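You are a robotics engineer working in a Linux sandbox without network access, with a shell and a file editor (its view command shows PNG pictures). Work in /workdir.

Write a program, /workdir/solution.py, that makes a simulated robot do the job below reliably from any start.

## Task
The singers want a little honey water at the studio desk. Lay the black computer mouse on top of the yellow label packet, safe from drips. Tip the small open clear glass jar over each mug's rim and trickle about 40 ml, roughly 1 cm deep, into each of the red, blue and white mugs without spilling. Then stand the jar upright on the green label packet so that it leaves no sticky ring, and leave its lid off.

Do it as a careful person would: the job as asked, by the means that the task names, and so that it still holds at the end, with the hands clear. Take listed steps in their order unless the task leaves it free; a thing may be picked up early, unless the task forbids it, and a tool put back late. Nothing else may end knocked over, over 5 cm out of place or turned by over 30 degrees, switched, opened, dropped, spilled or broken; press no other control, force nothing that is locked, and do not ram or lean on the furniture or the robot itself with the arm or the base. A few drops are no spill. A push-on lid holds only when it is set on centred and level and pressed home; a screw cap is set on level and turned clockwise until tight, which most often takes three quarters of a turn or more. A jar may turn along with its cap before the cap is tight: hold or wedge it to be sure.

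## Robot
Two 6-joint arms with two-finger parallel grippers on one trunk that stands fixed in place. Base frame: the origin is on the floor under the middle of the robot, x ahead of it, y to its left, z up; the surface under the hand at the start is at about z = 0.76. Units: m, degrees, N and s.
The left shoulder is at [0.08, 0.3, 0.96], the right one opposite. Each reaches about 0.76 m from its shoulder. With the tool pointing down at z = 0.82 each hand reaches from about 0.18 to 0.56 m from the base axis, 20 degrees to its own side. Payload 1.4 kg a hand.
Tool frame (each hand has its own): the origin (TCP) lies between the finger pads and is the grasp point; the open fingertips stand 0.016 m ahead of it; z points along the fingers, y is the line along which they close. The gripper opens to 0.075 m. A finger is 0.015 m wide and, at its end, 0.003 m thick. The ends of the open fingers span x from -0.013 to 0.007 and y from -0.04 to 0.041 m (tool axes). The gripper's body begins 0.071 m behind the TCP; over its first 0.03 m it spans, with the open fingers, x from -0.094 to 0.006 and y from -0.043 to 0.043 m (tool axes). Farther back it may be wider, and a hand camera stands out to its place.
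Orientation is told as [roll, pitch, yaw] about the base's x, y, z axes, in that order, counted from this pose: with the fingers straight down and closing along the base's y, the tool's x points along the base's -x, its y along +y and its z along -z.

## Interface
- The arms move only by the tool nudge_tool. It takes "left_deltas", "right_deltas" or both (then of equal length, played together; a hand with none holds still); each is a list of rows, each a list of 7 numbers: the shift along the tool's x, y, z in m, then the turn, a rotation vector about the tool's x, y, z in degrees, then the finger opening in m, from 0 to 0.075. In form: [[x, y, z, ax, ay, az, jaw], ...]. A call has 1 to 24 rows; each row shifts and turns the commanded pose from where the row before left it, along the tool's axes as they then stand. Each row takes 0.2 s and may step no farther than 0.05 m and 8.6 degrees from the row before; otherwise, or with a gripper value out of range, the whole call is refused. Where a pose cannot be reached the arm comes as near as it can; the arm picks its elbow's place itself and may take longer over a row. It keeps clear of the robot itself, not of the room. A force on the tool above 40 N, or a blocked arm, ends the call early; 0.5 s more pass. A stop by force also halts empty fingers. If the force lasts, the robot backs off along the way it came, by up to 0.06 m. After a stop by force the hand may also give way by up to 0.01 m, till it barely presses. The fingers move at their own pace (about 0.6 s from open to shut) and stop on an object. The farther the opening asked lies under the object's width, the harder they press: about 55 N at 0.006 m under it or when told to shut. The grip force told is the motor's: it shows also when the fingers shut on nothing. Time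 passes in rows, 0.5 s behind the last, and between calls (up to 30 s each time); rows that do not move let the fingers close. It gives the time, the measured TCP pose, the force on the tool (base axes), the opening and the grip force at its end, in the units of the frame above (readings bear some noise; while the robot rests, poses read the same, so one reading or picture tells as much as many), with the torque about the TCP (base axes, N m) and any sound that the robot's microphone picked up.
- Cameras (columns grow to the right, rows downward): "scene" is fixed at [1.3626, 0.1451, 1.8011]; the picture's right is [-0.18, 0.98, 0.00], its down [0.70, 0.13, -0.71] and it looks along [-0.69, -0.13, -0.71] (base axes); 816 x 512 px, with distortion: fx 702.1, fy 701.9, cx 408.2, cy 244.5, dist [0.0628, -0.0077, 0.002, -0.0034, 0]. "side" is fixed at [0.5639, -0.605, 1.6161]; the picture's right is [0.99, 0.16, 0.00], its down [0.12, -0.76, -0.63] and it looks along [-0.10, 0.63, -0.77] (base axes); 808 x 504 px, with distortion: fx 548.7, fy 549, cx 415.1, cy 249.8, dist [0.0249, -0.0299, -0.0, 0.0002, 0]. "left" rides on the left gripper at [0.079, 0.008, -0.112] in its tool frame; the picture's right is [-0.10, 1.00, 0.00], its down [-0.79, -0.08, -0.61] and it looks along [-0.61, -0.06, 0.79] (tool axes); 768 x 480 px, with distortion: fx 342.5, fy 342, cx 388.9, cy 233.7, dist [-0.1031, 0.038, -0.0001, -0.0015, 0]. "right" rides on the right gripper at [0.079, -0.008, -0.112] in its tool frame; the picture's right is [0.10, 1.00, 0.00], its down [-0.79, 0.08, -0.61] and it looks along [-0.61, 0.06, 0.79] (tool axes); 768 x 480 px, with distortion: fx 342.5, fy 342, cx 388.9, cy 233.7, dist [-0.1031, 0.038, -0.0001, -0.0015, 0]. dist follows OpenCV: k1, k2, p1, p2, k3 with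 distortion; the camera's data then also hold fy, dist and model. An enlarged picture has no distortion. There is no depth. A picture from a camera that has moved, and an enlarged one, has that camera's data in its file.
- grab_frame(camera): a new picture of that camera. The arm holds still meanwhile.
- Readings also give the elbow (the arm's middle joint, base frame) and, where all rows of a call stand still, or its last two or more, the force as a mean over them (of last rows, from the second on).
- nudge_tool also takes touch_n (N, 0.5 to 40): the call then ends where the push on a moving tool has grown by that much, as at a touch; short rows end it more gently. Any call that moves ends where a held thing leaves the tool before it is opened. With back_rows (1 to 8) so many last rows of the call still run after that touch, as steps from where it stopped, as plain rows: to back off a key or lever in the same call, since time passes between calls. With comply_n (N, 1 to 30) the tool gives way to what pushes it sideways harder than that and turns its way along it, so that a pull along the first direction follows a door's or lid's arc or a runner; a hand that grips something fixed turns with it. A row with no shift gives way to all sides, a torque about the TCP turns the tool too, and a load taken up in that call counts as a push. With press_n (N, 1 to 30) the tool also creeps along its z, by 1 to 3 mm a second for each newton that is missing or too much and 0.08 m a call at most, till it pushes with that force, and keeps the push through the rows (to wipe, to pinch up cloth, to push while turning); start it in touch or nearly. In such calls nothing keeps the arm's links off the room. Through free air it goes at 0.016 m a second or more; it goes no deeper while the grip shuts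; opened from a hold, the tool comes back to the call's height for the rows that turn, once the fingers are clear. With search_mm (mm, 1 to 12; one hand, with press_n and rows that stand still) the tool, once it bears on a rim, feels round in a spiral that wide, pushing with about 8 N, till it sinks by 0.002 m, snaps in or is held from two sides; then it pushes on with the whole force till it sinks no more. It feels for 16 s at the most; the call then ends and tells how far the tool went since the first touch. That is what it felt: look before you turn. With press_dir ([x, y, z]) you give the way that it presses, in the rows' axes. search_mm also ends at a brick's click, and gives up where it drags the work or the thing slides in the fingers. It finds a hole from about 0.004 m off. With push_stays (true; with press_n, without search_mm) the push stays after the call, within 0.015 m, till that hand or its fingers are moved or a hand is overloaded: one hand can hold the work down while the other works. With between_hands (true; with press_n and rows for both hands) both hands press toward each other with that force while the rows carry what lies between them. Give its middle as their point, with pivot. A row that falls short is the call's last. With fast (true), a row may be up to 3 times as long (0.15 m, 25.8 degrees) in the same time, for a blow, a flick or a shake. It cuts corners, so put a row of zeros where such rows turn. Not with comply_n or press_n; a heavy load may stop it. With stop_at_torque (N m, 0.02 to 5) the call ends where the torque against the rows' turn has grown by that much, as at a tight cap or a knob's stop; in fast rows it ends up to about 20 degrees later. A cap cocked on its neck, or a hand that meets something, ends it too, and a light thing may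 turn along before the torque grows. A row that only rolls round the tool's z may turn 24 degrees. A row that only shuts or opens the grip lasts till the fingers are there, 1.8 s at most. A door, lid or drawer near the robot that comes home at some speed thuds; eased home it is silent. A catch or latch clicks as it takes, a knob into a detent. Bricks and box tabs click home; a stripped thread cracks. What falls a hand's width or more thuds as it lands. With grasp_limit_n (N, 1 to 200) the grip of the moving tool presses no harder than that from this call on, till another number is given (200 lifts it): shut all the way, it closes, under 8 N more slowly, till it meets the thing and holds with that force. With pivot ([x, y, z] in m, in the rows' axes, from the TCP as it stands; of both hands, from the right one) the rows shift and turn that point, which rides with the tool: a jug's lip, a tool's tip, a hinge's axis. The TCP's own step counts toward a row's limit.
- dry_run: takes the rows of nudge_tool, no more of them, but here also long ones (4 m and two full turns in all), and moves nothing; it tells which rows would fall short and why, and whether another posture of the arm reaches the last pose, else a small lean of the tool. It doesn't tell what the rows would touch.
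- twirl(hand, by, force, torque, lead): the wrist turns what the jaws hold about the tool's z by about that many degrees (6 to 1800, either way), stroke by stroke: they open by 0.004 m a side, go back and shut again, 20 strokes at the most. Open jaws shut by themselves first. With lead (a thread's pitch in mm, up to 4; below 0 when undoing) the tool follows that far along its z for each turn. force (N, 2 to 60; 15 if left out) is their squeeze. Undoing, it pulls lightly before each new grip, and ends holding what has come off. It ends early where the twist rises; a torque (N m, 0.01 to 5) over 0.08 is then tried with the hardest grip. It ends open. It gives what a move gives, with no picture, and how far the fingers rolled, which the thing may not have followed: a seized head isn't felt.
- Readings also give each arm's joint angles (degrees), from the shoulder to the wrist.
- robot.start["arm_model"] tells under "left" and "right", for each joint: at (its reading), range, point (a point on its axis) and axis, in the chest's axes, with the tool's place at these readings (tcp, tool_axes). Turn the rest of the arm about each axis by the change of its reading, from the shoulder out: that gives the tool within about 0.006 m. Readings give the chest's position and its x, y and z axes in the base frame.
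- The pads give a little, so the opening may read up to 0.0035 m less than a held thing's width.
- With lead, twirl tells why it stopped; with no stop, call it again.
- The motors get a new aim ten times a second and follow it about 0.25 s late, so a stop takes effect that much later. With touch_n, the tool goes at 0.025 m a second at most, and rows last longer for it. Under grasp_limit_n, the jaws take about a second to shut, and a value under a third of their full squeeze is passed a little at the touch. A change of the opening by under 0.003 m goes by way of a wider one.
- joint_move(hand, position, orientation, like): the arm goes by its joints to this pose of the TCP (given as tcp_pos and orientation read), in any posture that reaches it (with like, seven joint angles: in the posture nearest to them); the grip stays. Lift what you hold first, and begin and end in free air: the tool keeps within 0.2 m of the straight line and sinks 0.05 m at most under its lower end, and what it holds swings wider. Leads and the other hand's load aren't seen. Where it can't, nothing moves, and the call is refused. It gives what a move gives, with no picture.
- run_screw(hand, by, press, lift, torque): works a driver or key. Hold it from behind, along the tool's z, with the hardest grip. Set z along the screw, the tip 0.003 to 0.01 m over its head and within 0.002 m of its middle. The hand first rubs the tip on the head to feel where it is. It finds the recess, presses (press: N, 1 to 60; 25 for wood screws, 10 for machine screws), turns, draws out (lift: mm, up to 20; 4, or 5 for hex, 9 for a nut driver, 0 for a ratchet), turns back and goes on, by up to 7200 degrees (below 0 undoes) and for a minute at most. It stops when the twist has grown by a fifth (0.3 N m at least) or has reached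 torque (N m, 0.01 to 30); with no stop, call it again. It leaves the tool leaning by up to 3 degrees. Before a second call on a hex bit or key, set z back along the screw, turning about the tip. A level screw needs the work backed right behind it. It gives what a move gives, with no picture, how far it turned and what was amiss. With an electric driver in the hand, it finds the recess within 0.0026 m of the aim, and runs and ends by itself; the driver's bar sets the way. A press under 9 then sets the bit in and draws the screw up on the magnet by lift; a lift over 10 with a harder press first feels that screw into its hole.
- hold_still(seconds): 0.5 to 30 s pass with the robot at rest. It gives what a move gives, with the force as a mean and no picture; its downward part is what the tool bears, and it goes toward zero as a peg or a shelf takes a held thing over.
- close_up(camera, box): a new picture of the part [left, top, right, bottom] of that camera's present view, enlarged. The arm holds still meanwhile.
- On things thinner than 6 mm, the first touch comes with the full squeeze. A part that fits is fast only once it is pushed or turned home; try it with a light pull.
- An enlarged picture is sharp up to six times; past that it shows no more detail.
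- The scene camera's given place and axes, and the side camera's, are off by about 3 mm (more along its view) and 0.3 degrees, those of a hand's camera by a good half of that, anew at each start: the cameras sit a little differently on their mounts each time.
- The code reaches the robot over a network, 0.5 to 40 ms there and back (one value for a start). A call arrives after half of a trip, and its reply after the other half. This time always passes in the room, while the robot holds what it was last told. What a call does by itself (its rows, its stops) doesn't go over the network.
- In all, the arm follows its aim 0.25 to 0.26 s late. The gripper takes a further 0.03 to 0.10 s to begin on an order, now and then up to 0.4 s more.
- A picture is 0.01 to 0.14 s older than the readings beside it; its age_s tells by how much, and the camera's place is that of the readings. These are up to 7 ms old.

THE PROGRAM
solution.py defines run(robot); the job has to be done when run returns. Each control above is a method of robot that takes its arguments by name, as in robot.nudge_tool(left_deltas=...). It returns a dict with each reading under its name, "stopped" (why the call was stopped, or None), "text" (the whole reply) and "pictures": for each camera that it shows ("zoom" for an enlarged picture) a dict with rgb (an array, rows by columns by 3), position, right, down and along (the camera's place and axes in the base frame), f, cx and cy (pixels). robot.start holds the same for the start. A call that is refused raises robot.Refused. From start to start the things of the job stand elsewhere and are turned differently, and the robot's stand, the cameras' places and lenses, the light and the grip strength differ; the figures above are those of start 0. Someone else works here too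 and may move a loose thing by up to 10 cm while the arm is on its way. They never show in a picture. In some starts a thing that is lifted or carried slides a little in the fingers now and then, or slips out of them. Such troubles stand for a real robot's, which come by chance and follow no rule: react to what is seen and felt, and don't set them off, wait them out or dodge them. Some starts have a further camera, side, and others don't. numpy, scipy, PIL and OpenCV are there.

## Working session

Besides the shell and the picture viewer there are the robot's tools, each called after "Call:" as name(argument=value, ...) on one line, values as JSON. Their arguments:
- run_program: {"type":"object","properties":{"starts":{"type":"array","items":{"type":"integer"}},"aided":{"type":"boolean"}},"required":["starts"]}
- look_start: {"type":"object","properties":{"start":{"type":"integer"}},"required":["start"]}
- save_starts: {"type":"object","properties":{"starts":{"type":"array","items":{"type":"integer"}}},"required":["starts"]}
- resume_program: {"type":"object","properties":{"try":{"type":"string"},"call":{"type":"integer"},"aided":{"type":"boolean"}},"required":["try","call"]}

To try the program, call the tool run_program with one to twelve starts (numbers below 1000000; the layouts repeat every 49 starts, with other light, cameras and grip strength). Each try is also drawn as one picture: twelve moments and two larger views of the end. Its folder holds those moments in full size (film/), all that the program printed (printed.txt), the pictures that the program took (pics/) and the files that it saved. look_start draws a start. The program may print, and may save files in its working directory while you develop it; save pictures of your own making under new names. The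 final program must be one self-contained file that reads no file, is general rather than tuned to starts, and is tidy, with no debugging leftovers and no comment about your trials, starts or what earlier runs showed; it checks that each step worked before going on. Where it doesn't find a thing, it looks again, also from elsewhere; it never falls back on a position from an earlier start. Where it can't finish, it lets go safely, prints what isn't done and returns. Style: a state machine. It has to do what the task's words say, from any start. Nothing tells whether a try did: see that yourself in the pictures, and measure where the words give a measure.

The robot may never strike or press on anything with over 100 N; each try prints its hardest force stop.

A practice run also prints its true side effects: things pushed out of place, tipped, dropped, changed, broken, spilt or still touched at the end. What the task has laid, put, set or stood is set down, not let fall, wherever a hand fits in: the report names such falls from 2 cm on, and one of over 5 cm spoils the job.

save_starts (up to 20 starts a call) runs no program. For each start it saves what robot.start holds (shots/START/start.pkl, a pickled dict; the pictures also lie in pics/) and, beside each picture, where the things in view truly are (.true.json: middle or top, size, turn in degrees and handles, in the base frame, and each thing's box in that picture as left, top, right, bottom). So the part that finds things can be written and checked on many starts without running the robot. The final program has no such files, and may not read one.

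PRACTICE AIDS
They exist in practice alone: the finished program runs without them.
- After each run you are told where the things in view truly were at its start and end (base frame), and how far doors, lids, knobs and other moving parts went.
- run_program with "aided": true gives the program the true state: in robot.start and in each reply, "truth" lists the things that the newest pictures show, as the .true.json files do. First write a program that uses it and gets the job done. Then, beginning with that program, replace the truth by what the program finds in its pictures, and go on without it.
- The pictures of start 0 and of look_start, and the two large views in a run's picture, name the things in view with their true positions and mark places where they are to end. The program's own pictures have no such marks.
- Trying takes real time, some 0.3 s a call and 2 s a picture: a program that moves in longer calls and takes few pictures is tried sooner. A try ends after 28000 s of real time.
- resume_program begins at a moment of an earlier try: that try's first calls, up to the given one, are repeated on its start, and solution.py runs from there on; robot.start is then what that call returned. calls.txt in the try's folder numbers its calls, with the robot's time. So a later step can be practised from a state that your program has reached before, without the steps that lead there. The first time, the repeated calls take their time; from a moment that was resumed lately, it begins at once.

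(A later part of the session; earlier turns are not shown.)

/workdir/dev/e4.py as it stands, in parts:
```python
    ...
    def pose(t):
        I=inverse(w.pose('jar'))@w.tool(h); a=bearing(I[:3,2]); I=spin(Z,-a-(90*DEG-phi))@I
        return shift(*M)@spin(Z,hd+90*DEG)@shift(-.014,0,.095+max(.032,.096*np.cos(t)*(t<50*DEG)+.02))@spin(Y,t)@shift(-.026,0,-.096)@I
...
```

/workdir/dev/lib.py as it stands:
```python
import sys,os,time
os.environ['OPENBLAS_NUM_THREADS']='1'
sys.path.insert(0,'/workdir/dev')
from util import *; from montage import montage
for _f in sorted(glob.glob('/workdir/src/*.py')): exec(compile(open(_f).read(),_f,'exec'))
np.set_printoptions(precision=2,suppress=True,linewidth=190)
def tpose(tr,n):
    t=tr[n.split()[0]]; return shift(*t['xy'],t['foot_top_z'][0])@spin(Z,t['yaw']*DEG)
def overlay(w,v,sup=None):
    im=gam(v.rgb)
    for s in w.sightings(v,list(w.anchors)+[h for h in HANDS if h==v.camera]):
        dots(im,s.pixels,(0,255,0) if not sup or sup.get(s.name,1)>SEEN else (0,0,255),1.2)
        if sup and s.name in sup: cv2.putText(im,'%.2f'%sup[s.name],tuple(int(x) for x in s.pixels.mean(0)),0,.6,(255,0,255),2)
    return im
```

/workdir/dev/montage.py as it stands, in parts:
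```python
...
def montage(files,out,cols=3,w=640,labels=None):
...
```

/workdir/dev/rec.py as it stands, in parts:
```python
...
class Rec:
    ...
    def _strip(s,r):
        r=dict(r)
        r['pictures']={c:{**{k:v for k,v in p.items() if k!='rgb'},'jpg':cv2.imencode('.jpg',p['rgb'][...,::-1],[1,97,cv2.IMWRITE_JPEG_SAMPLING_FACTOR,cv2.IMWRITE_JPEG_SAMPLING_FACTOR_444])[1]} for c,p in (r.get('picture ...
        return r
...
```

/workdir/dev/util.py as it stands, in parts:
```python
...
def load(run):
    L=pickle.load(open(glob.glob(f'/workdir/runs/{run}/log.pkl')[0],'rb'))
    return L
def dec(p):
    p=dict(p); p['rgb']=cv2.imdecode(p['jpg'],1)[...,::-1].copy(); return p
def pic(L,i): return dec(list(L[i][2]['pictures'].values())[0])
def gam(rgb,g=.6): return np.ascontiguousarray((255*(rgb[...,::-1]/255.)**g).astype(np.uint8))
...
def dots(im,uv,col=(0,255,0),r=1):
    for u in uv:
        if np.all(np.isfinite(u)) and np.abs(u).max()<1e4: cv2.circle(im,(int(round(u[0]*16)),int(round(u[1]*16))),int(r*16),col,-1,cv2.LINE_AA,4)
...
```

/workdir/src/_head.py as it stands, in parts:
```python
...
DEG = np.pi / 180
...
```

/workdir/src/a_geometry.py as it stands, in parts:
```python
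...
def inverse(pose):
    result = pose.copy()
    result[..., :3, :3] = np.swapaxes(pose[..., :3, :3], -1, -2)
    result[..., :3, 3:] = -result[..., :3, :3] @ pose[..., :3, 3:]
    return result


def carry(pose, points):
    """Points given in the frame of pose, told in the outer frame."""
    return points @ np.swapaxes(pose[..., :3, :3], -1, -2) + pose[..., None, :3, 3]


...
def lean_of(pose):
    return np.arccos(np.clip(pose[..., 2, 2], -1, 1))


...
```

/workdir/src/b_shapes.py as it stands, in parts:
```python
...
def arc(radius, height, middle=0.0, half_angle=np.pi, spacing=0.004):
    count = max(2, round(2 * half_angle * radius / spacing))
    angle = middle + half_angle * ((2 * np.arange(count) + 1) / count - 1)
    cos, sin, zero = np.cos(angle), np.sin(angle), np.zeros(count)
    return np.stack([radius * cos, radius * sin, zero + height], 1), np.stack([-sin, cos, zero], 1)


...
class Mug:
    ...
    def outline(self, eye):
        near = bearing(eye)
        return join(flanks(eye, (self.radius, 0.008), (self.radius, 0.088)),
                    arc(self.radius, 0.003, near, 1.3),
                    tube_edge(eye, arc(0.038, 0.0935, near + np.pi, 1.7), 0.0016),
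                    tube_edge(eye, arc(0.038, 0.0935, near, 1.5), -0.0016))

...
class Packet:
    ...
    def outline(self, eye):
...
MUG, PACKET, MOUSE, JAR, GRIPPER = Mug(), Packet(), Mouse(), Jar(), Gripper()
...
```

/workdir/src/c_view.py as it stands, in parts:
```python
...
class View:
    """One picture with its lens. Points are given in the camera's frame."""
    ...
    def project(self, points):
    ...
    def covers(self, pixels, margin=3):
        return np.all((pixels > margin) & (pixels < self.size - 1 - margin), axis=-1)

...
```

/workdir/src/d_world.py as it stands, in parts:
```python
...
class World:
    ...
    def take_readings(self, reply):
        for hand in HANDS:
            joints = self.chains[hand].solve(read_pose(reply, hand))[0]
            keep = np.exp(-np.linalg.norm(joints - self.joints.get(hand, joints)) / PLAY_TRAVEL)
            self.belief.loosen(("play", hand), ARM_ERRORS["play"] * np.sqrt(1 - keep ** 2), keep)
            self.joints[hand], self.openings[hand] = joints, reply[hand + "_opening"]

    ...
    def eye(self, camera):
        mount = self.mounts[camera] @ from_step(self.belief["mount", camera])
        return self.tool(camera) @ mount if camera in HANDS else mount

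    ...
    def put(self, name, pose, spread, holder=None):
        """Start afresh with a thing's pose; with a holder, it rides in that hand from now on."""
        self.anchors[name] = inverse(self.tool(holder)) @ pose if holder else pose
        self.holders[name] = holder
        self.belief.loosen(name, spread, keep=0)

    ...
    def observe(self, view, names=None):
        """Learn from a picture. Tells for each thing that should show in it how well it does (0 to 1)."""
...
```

View /workdir/out/m1.png

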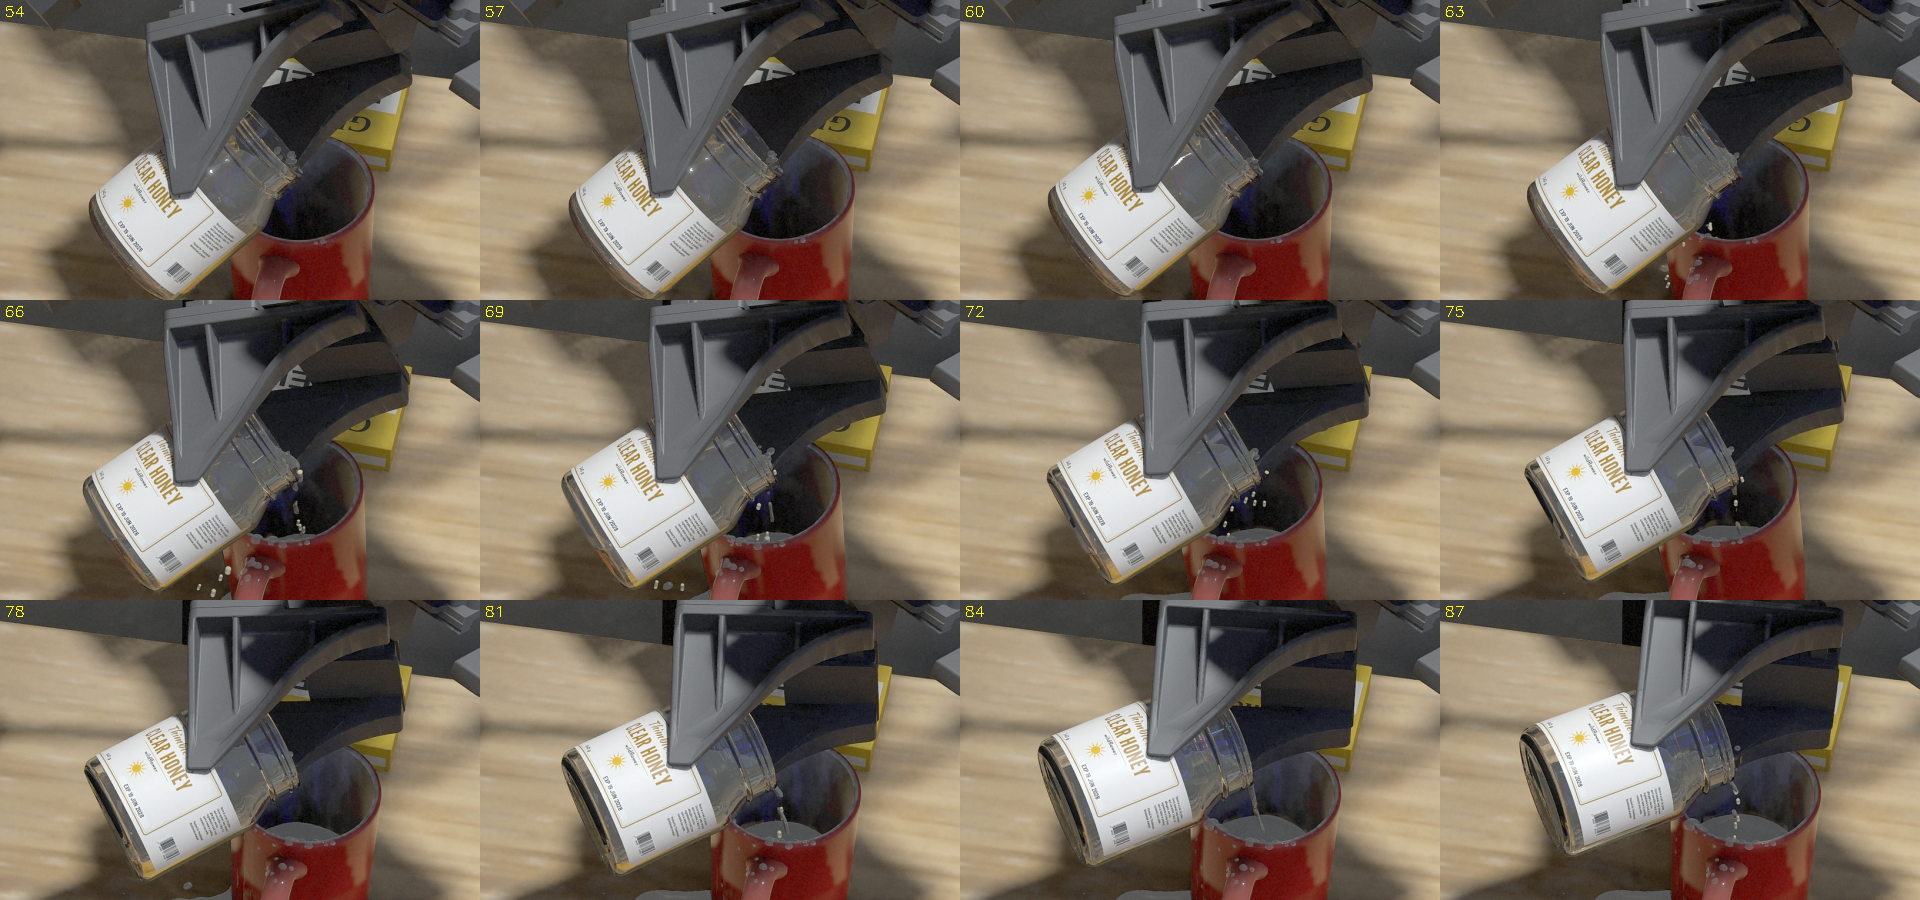

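View /workdir/out/m2.png

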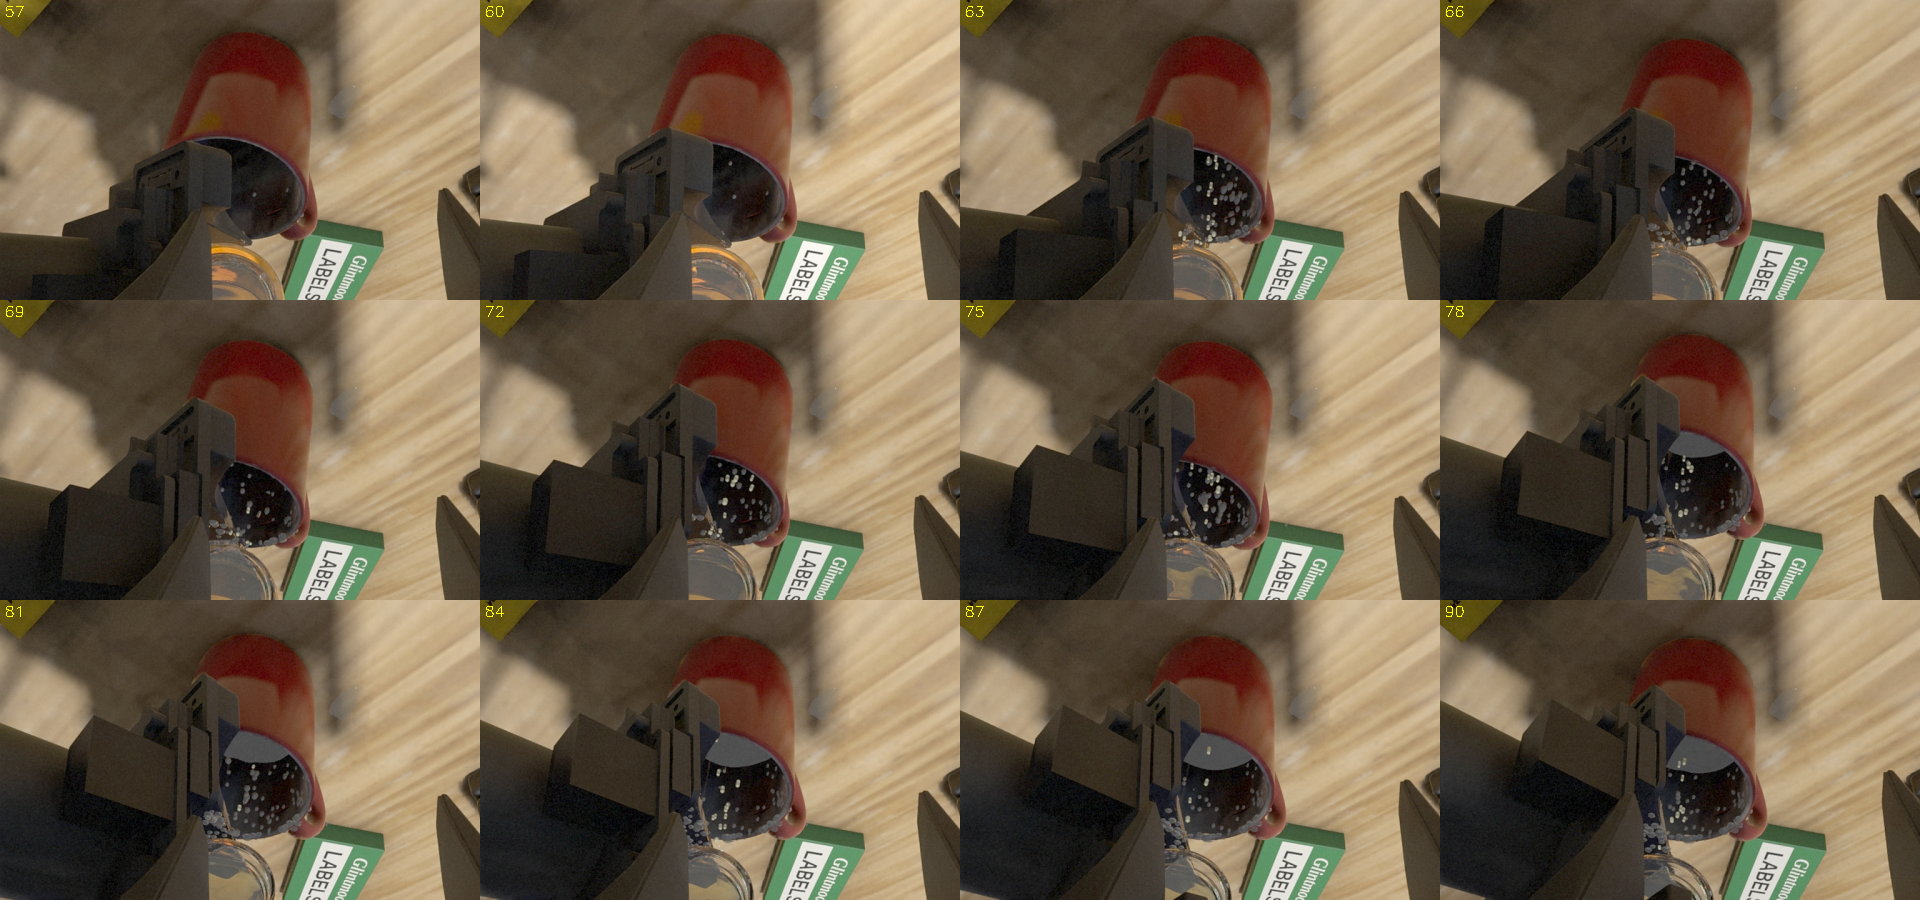

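```bash
cd /workdir && cat > dev/v3.py <<'E'
from lib import *
L=load('007_start0')
ix=[47,53,50,56,55,68,98,97,104]
montage([gam(pic(L,i)['rgb'],.5) for i in ix],'out/m1.png',3,660,ix)
E
python3 dev/v3.py
```

```text
(no output)
```

View /workdir/out/m1.png

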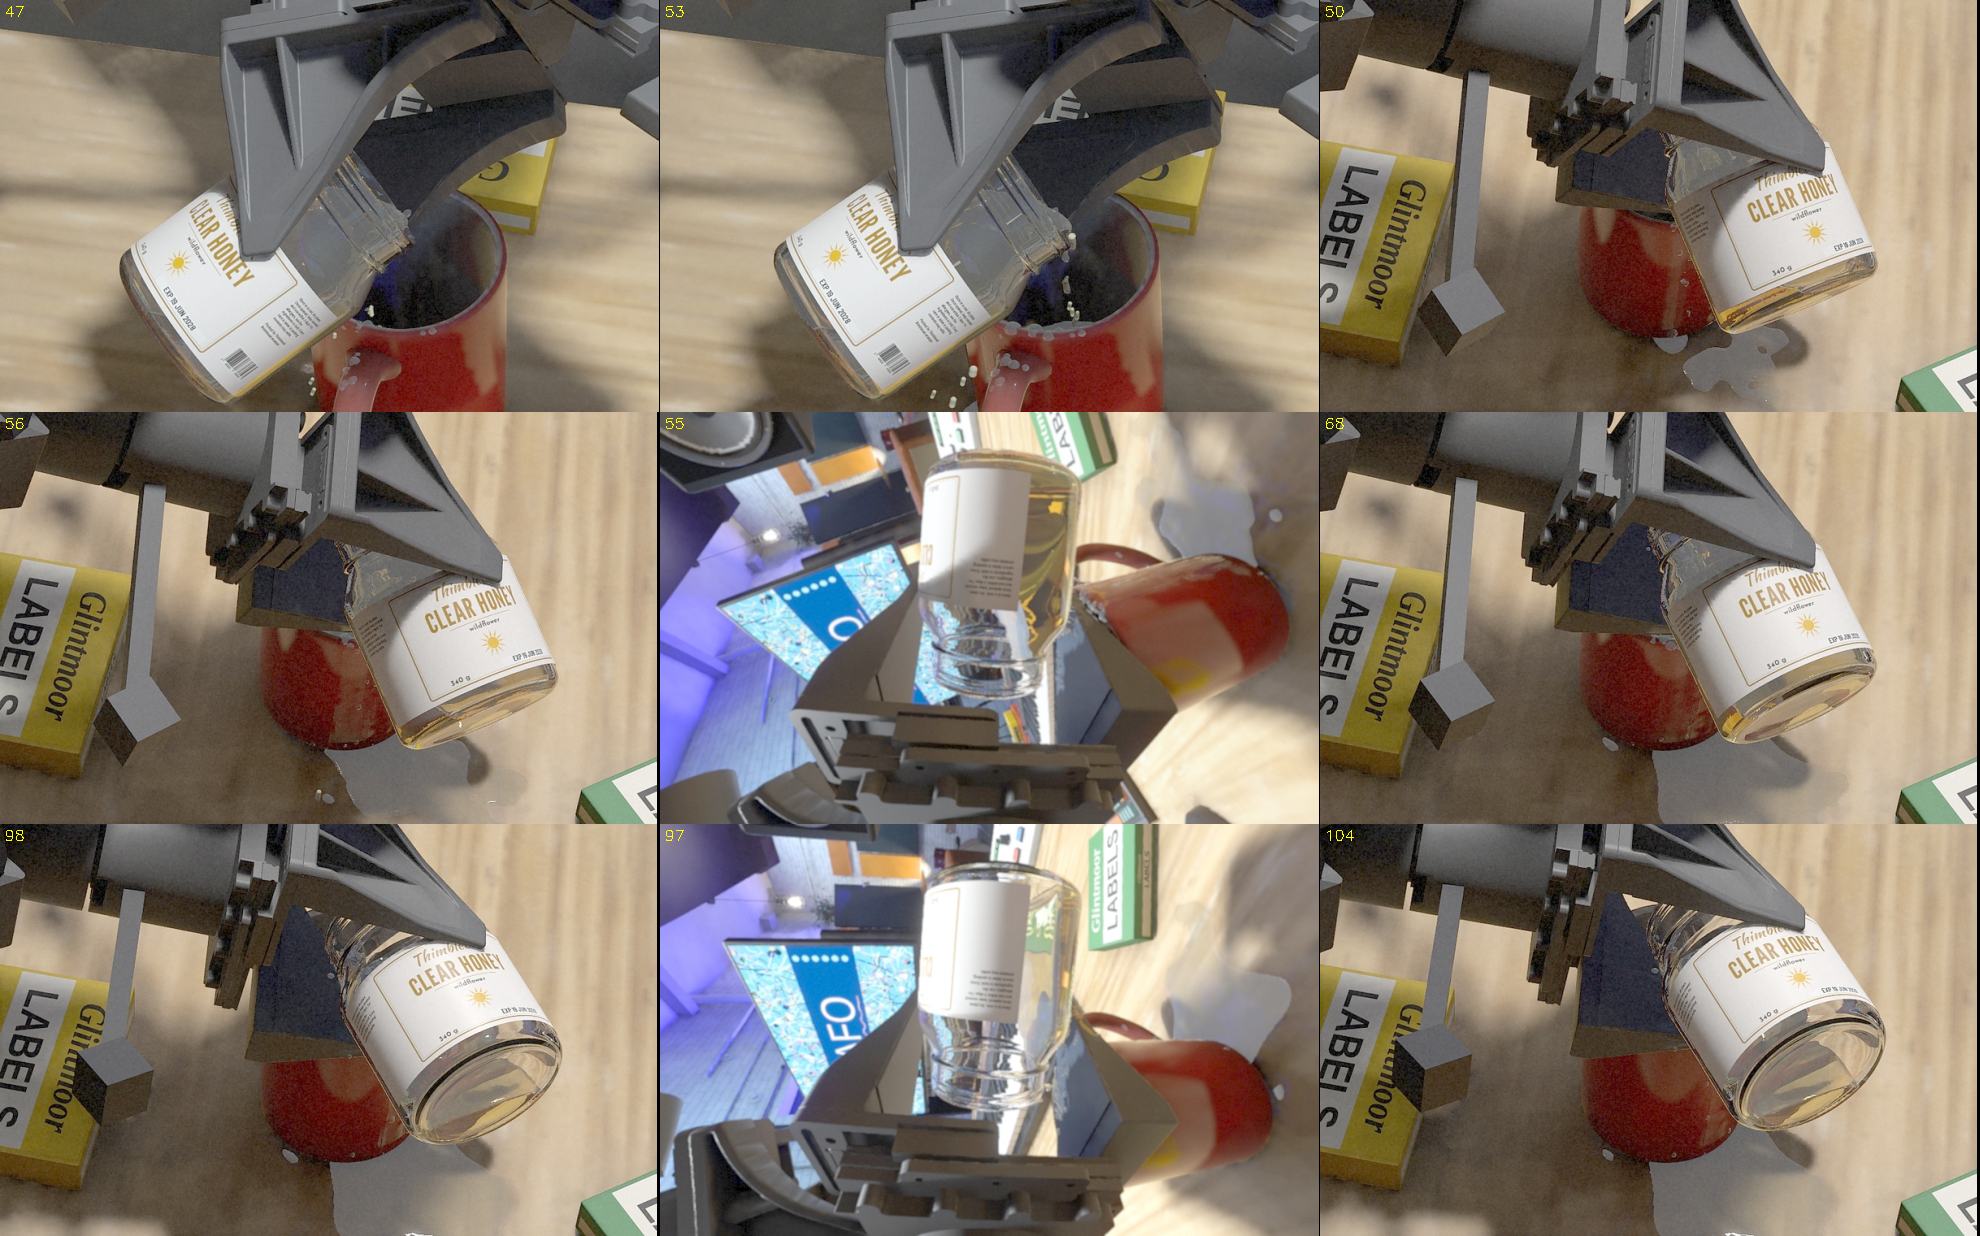

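```bash
cd /workdir && cat > dev/v3.py <<'E'
from lib import *
L=load('007_start0')
ims=[]
for i in (51,57,63):
    im=gam(pic(L,i)['rgb'],.5); ims.append(im[250:,280:620])
for i in (29,47,65):
    im=gam(pic(L,i)['rgb'],.5); ims.append(im[230:480,300:700])
for i in (65,83,101):
    v=View('scene',pic(L,i)); d=L[i][2]['dbg']; im=gam(v.rgb,.5)
    st=dict(L[0][2]); st['pictures']={c:dec(p) for c,p in st['pictures'].items()}; w=World(st); w.take_readings(L[i][2]); w.put('red mug',d['poses']['red mug'],[.001,.001,1e-4,1e-4,1e-4,1e-4]); w.put('jar',d['poses']['jar'],[.003]*3+[.03]*3)
    w.hidden=lambda v,p,o=None:~v.covers(v.project(carry(inverse(w.eye('scene')),p)))
    print(w.observe(v),lean_of(w.pose('jar'))/DEG,lean_of(d['poses']['jar'])/DEG)
    T=inverse(w.eye('scene'))@w.pose('red mug')
    for z in(.02,.03,.04,.05,.095): dots(im,v.project(carry(T,arc(.035,z,np.pi,.8,.006)[0])),(0,255,0) if z!=.04 else (0,255,255),.6)
    dots(im,v.project(carry(inverse(w.eye('scene'))@w.pose('jar'),JAR.outline((inverse(w.pose('jar'))@w.eye('scene'))[:3,3])[0])),(255,0,255),.6)
    ims.append(im[250:,300:700])
montage(ims,'out/m1.png',3,640)
E
python3 dev/v3.py
```

```text
Traceback (most recent call last):
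  File "/workdir/dev/v3.py", line 10, in <module>
    st=dict(L[0][2]); st['pictures']={c:dec(p) for c,p in st['pictures'].items()}; w=World(st); w.take_readings(L[i][2]); w.put('red mug',d['poses']['red mug'],[.001,.001,1e-4,1e-4,1e-4,1e-4]); w.put('jar',d['poses']['jar'],[.003]*3+[.03]*3)
                                                                                                ~~~~~~~~~~~~~~~^^^^^^^^^
  File "/workdir/src/d_world.py", line 69, in take_readings
    joints = self.chains[hand].solve(read_pose(reply, hand))[0]
                                     ~~~~~~~~~^^^^^^^^^^^^^
  File "/workdir/src/d_world.py", line 6, in read_pose
    pose = shift(*reply[hand + "_tcp_pos"])
                  ~~~~~^^^^^^^^^^^^^^^^^^^
KeyError: 'left_tcp_pos'
```

View /workdir/out/m1.png

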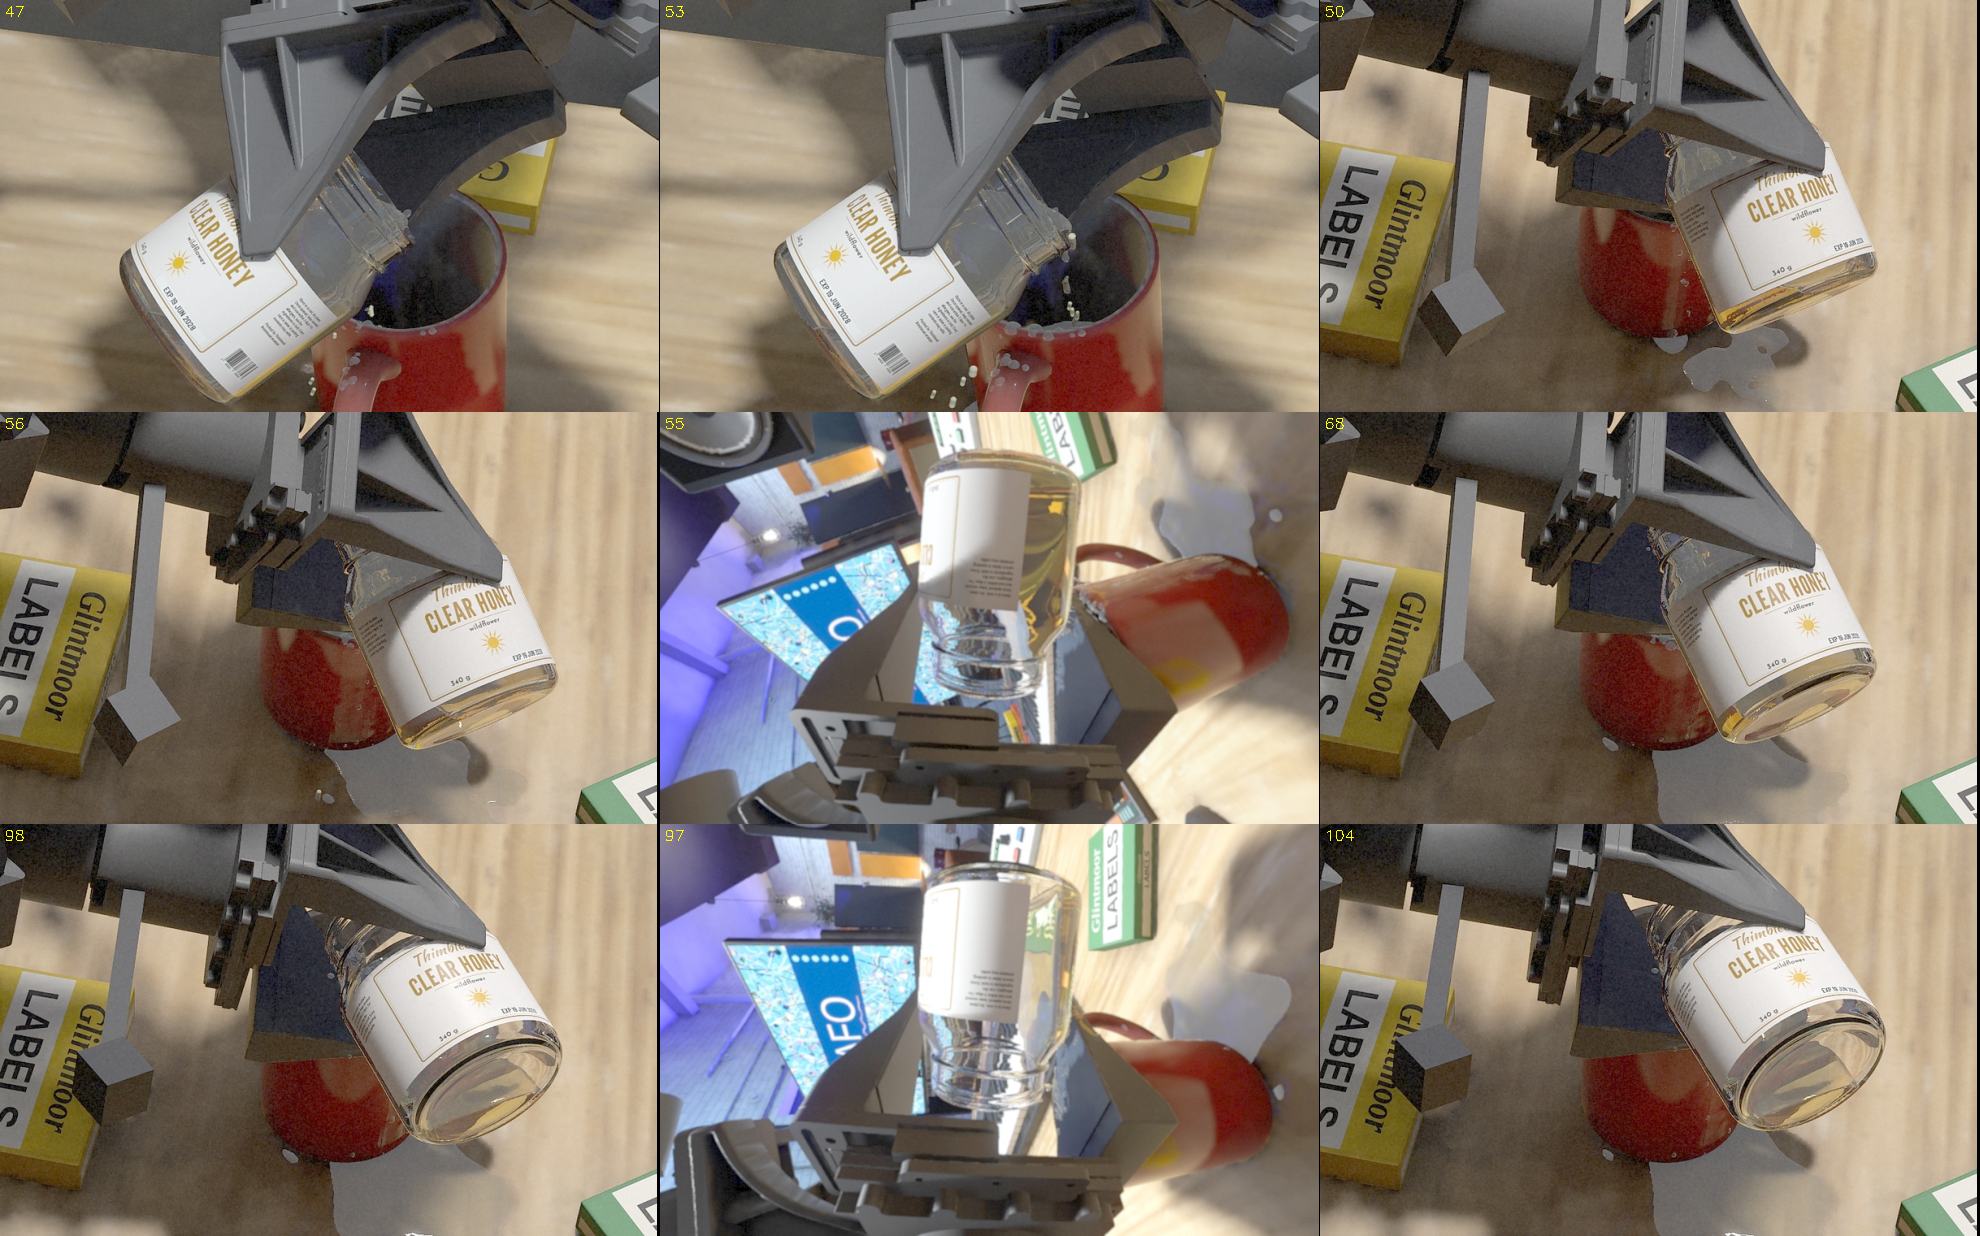

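```bash
cd /workdir && sed -i 's/w.take_readings(L\[i\]\[2\]); //' dev/v3.py && python3 dev/v3.py
```

```text
{'red mug': 0.57, 'jar': 0.75} 70.23458556341599 72.18083454869524
{'red mug': 0.78, 'jar': 0.7416666666666667} 83.04228126693154 81.03328709200547
{'red mug': 0.7373737373737373, 'jar': 0.7833333333333333} 89.08398401106741 89.97434449305675
```

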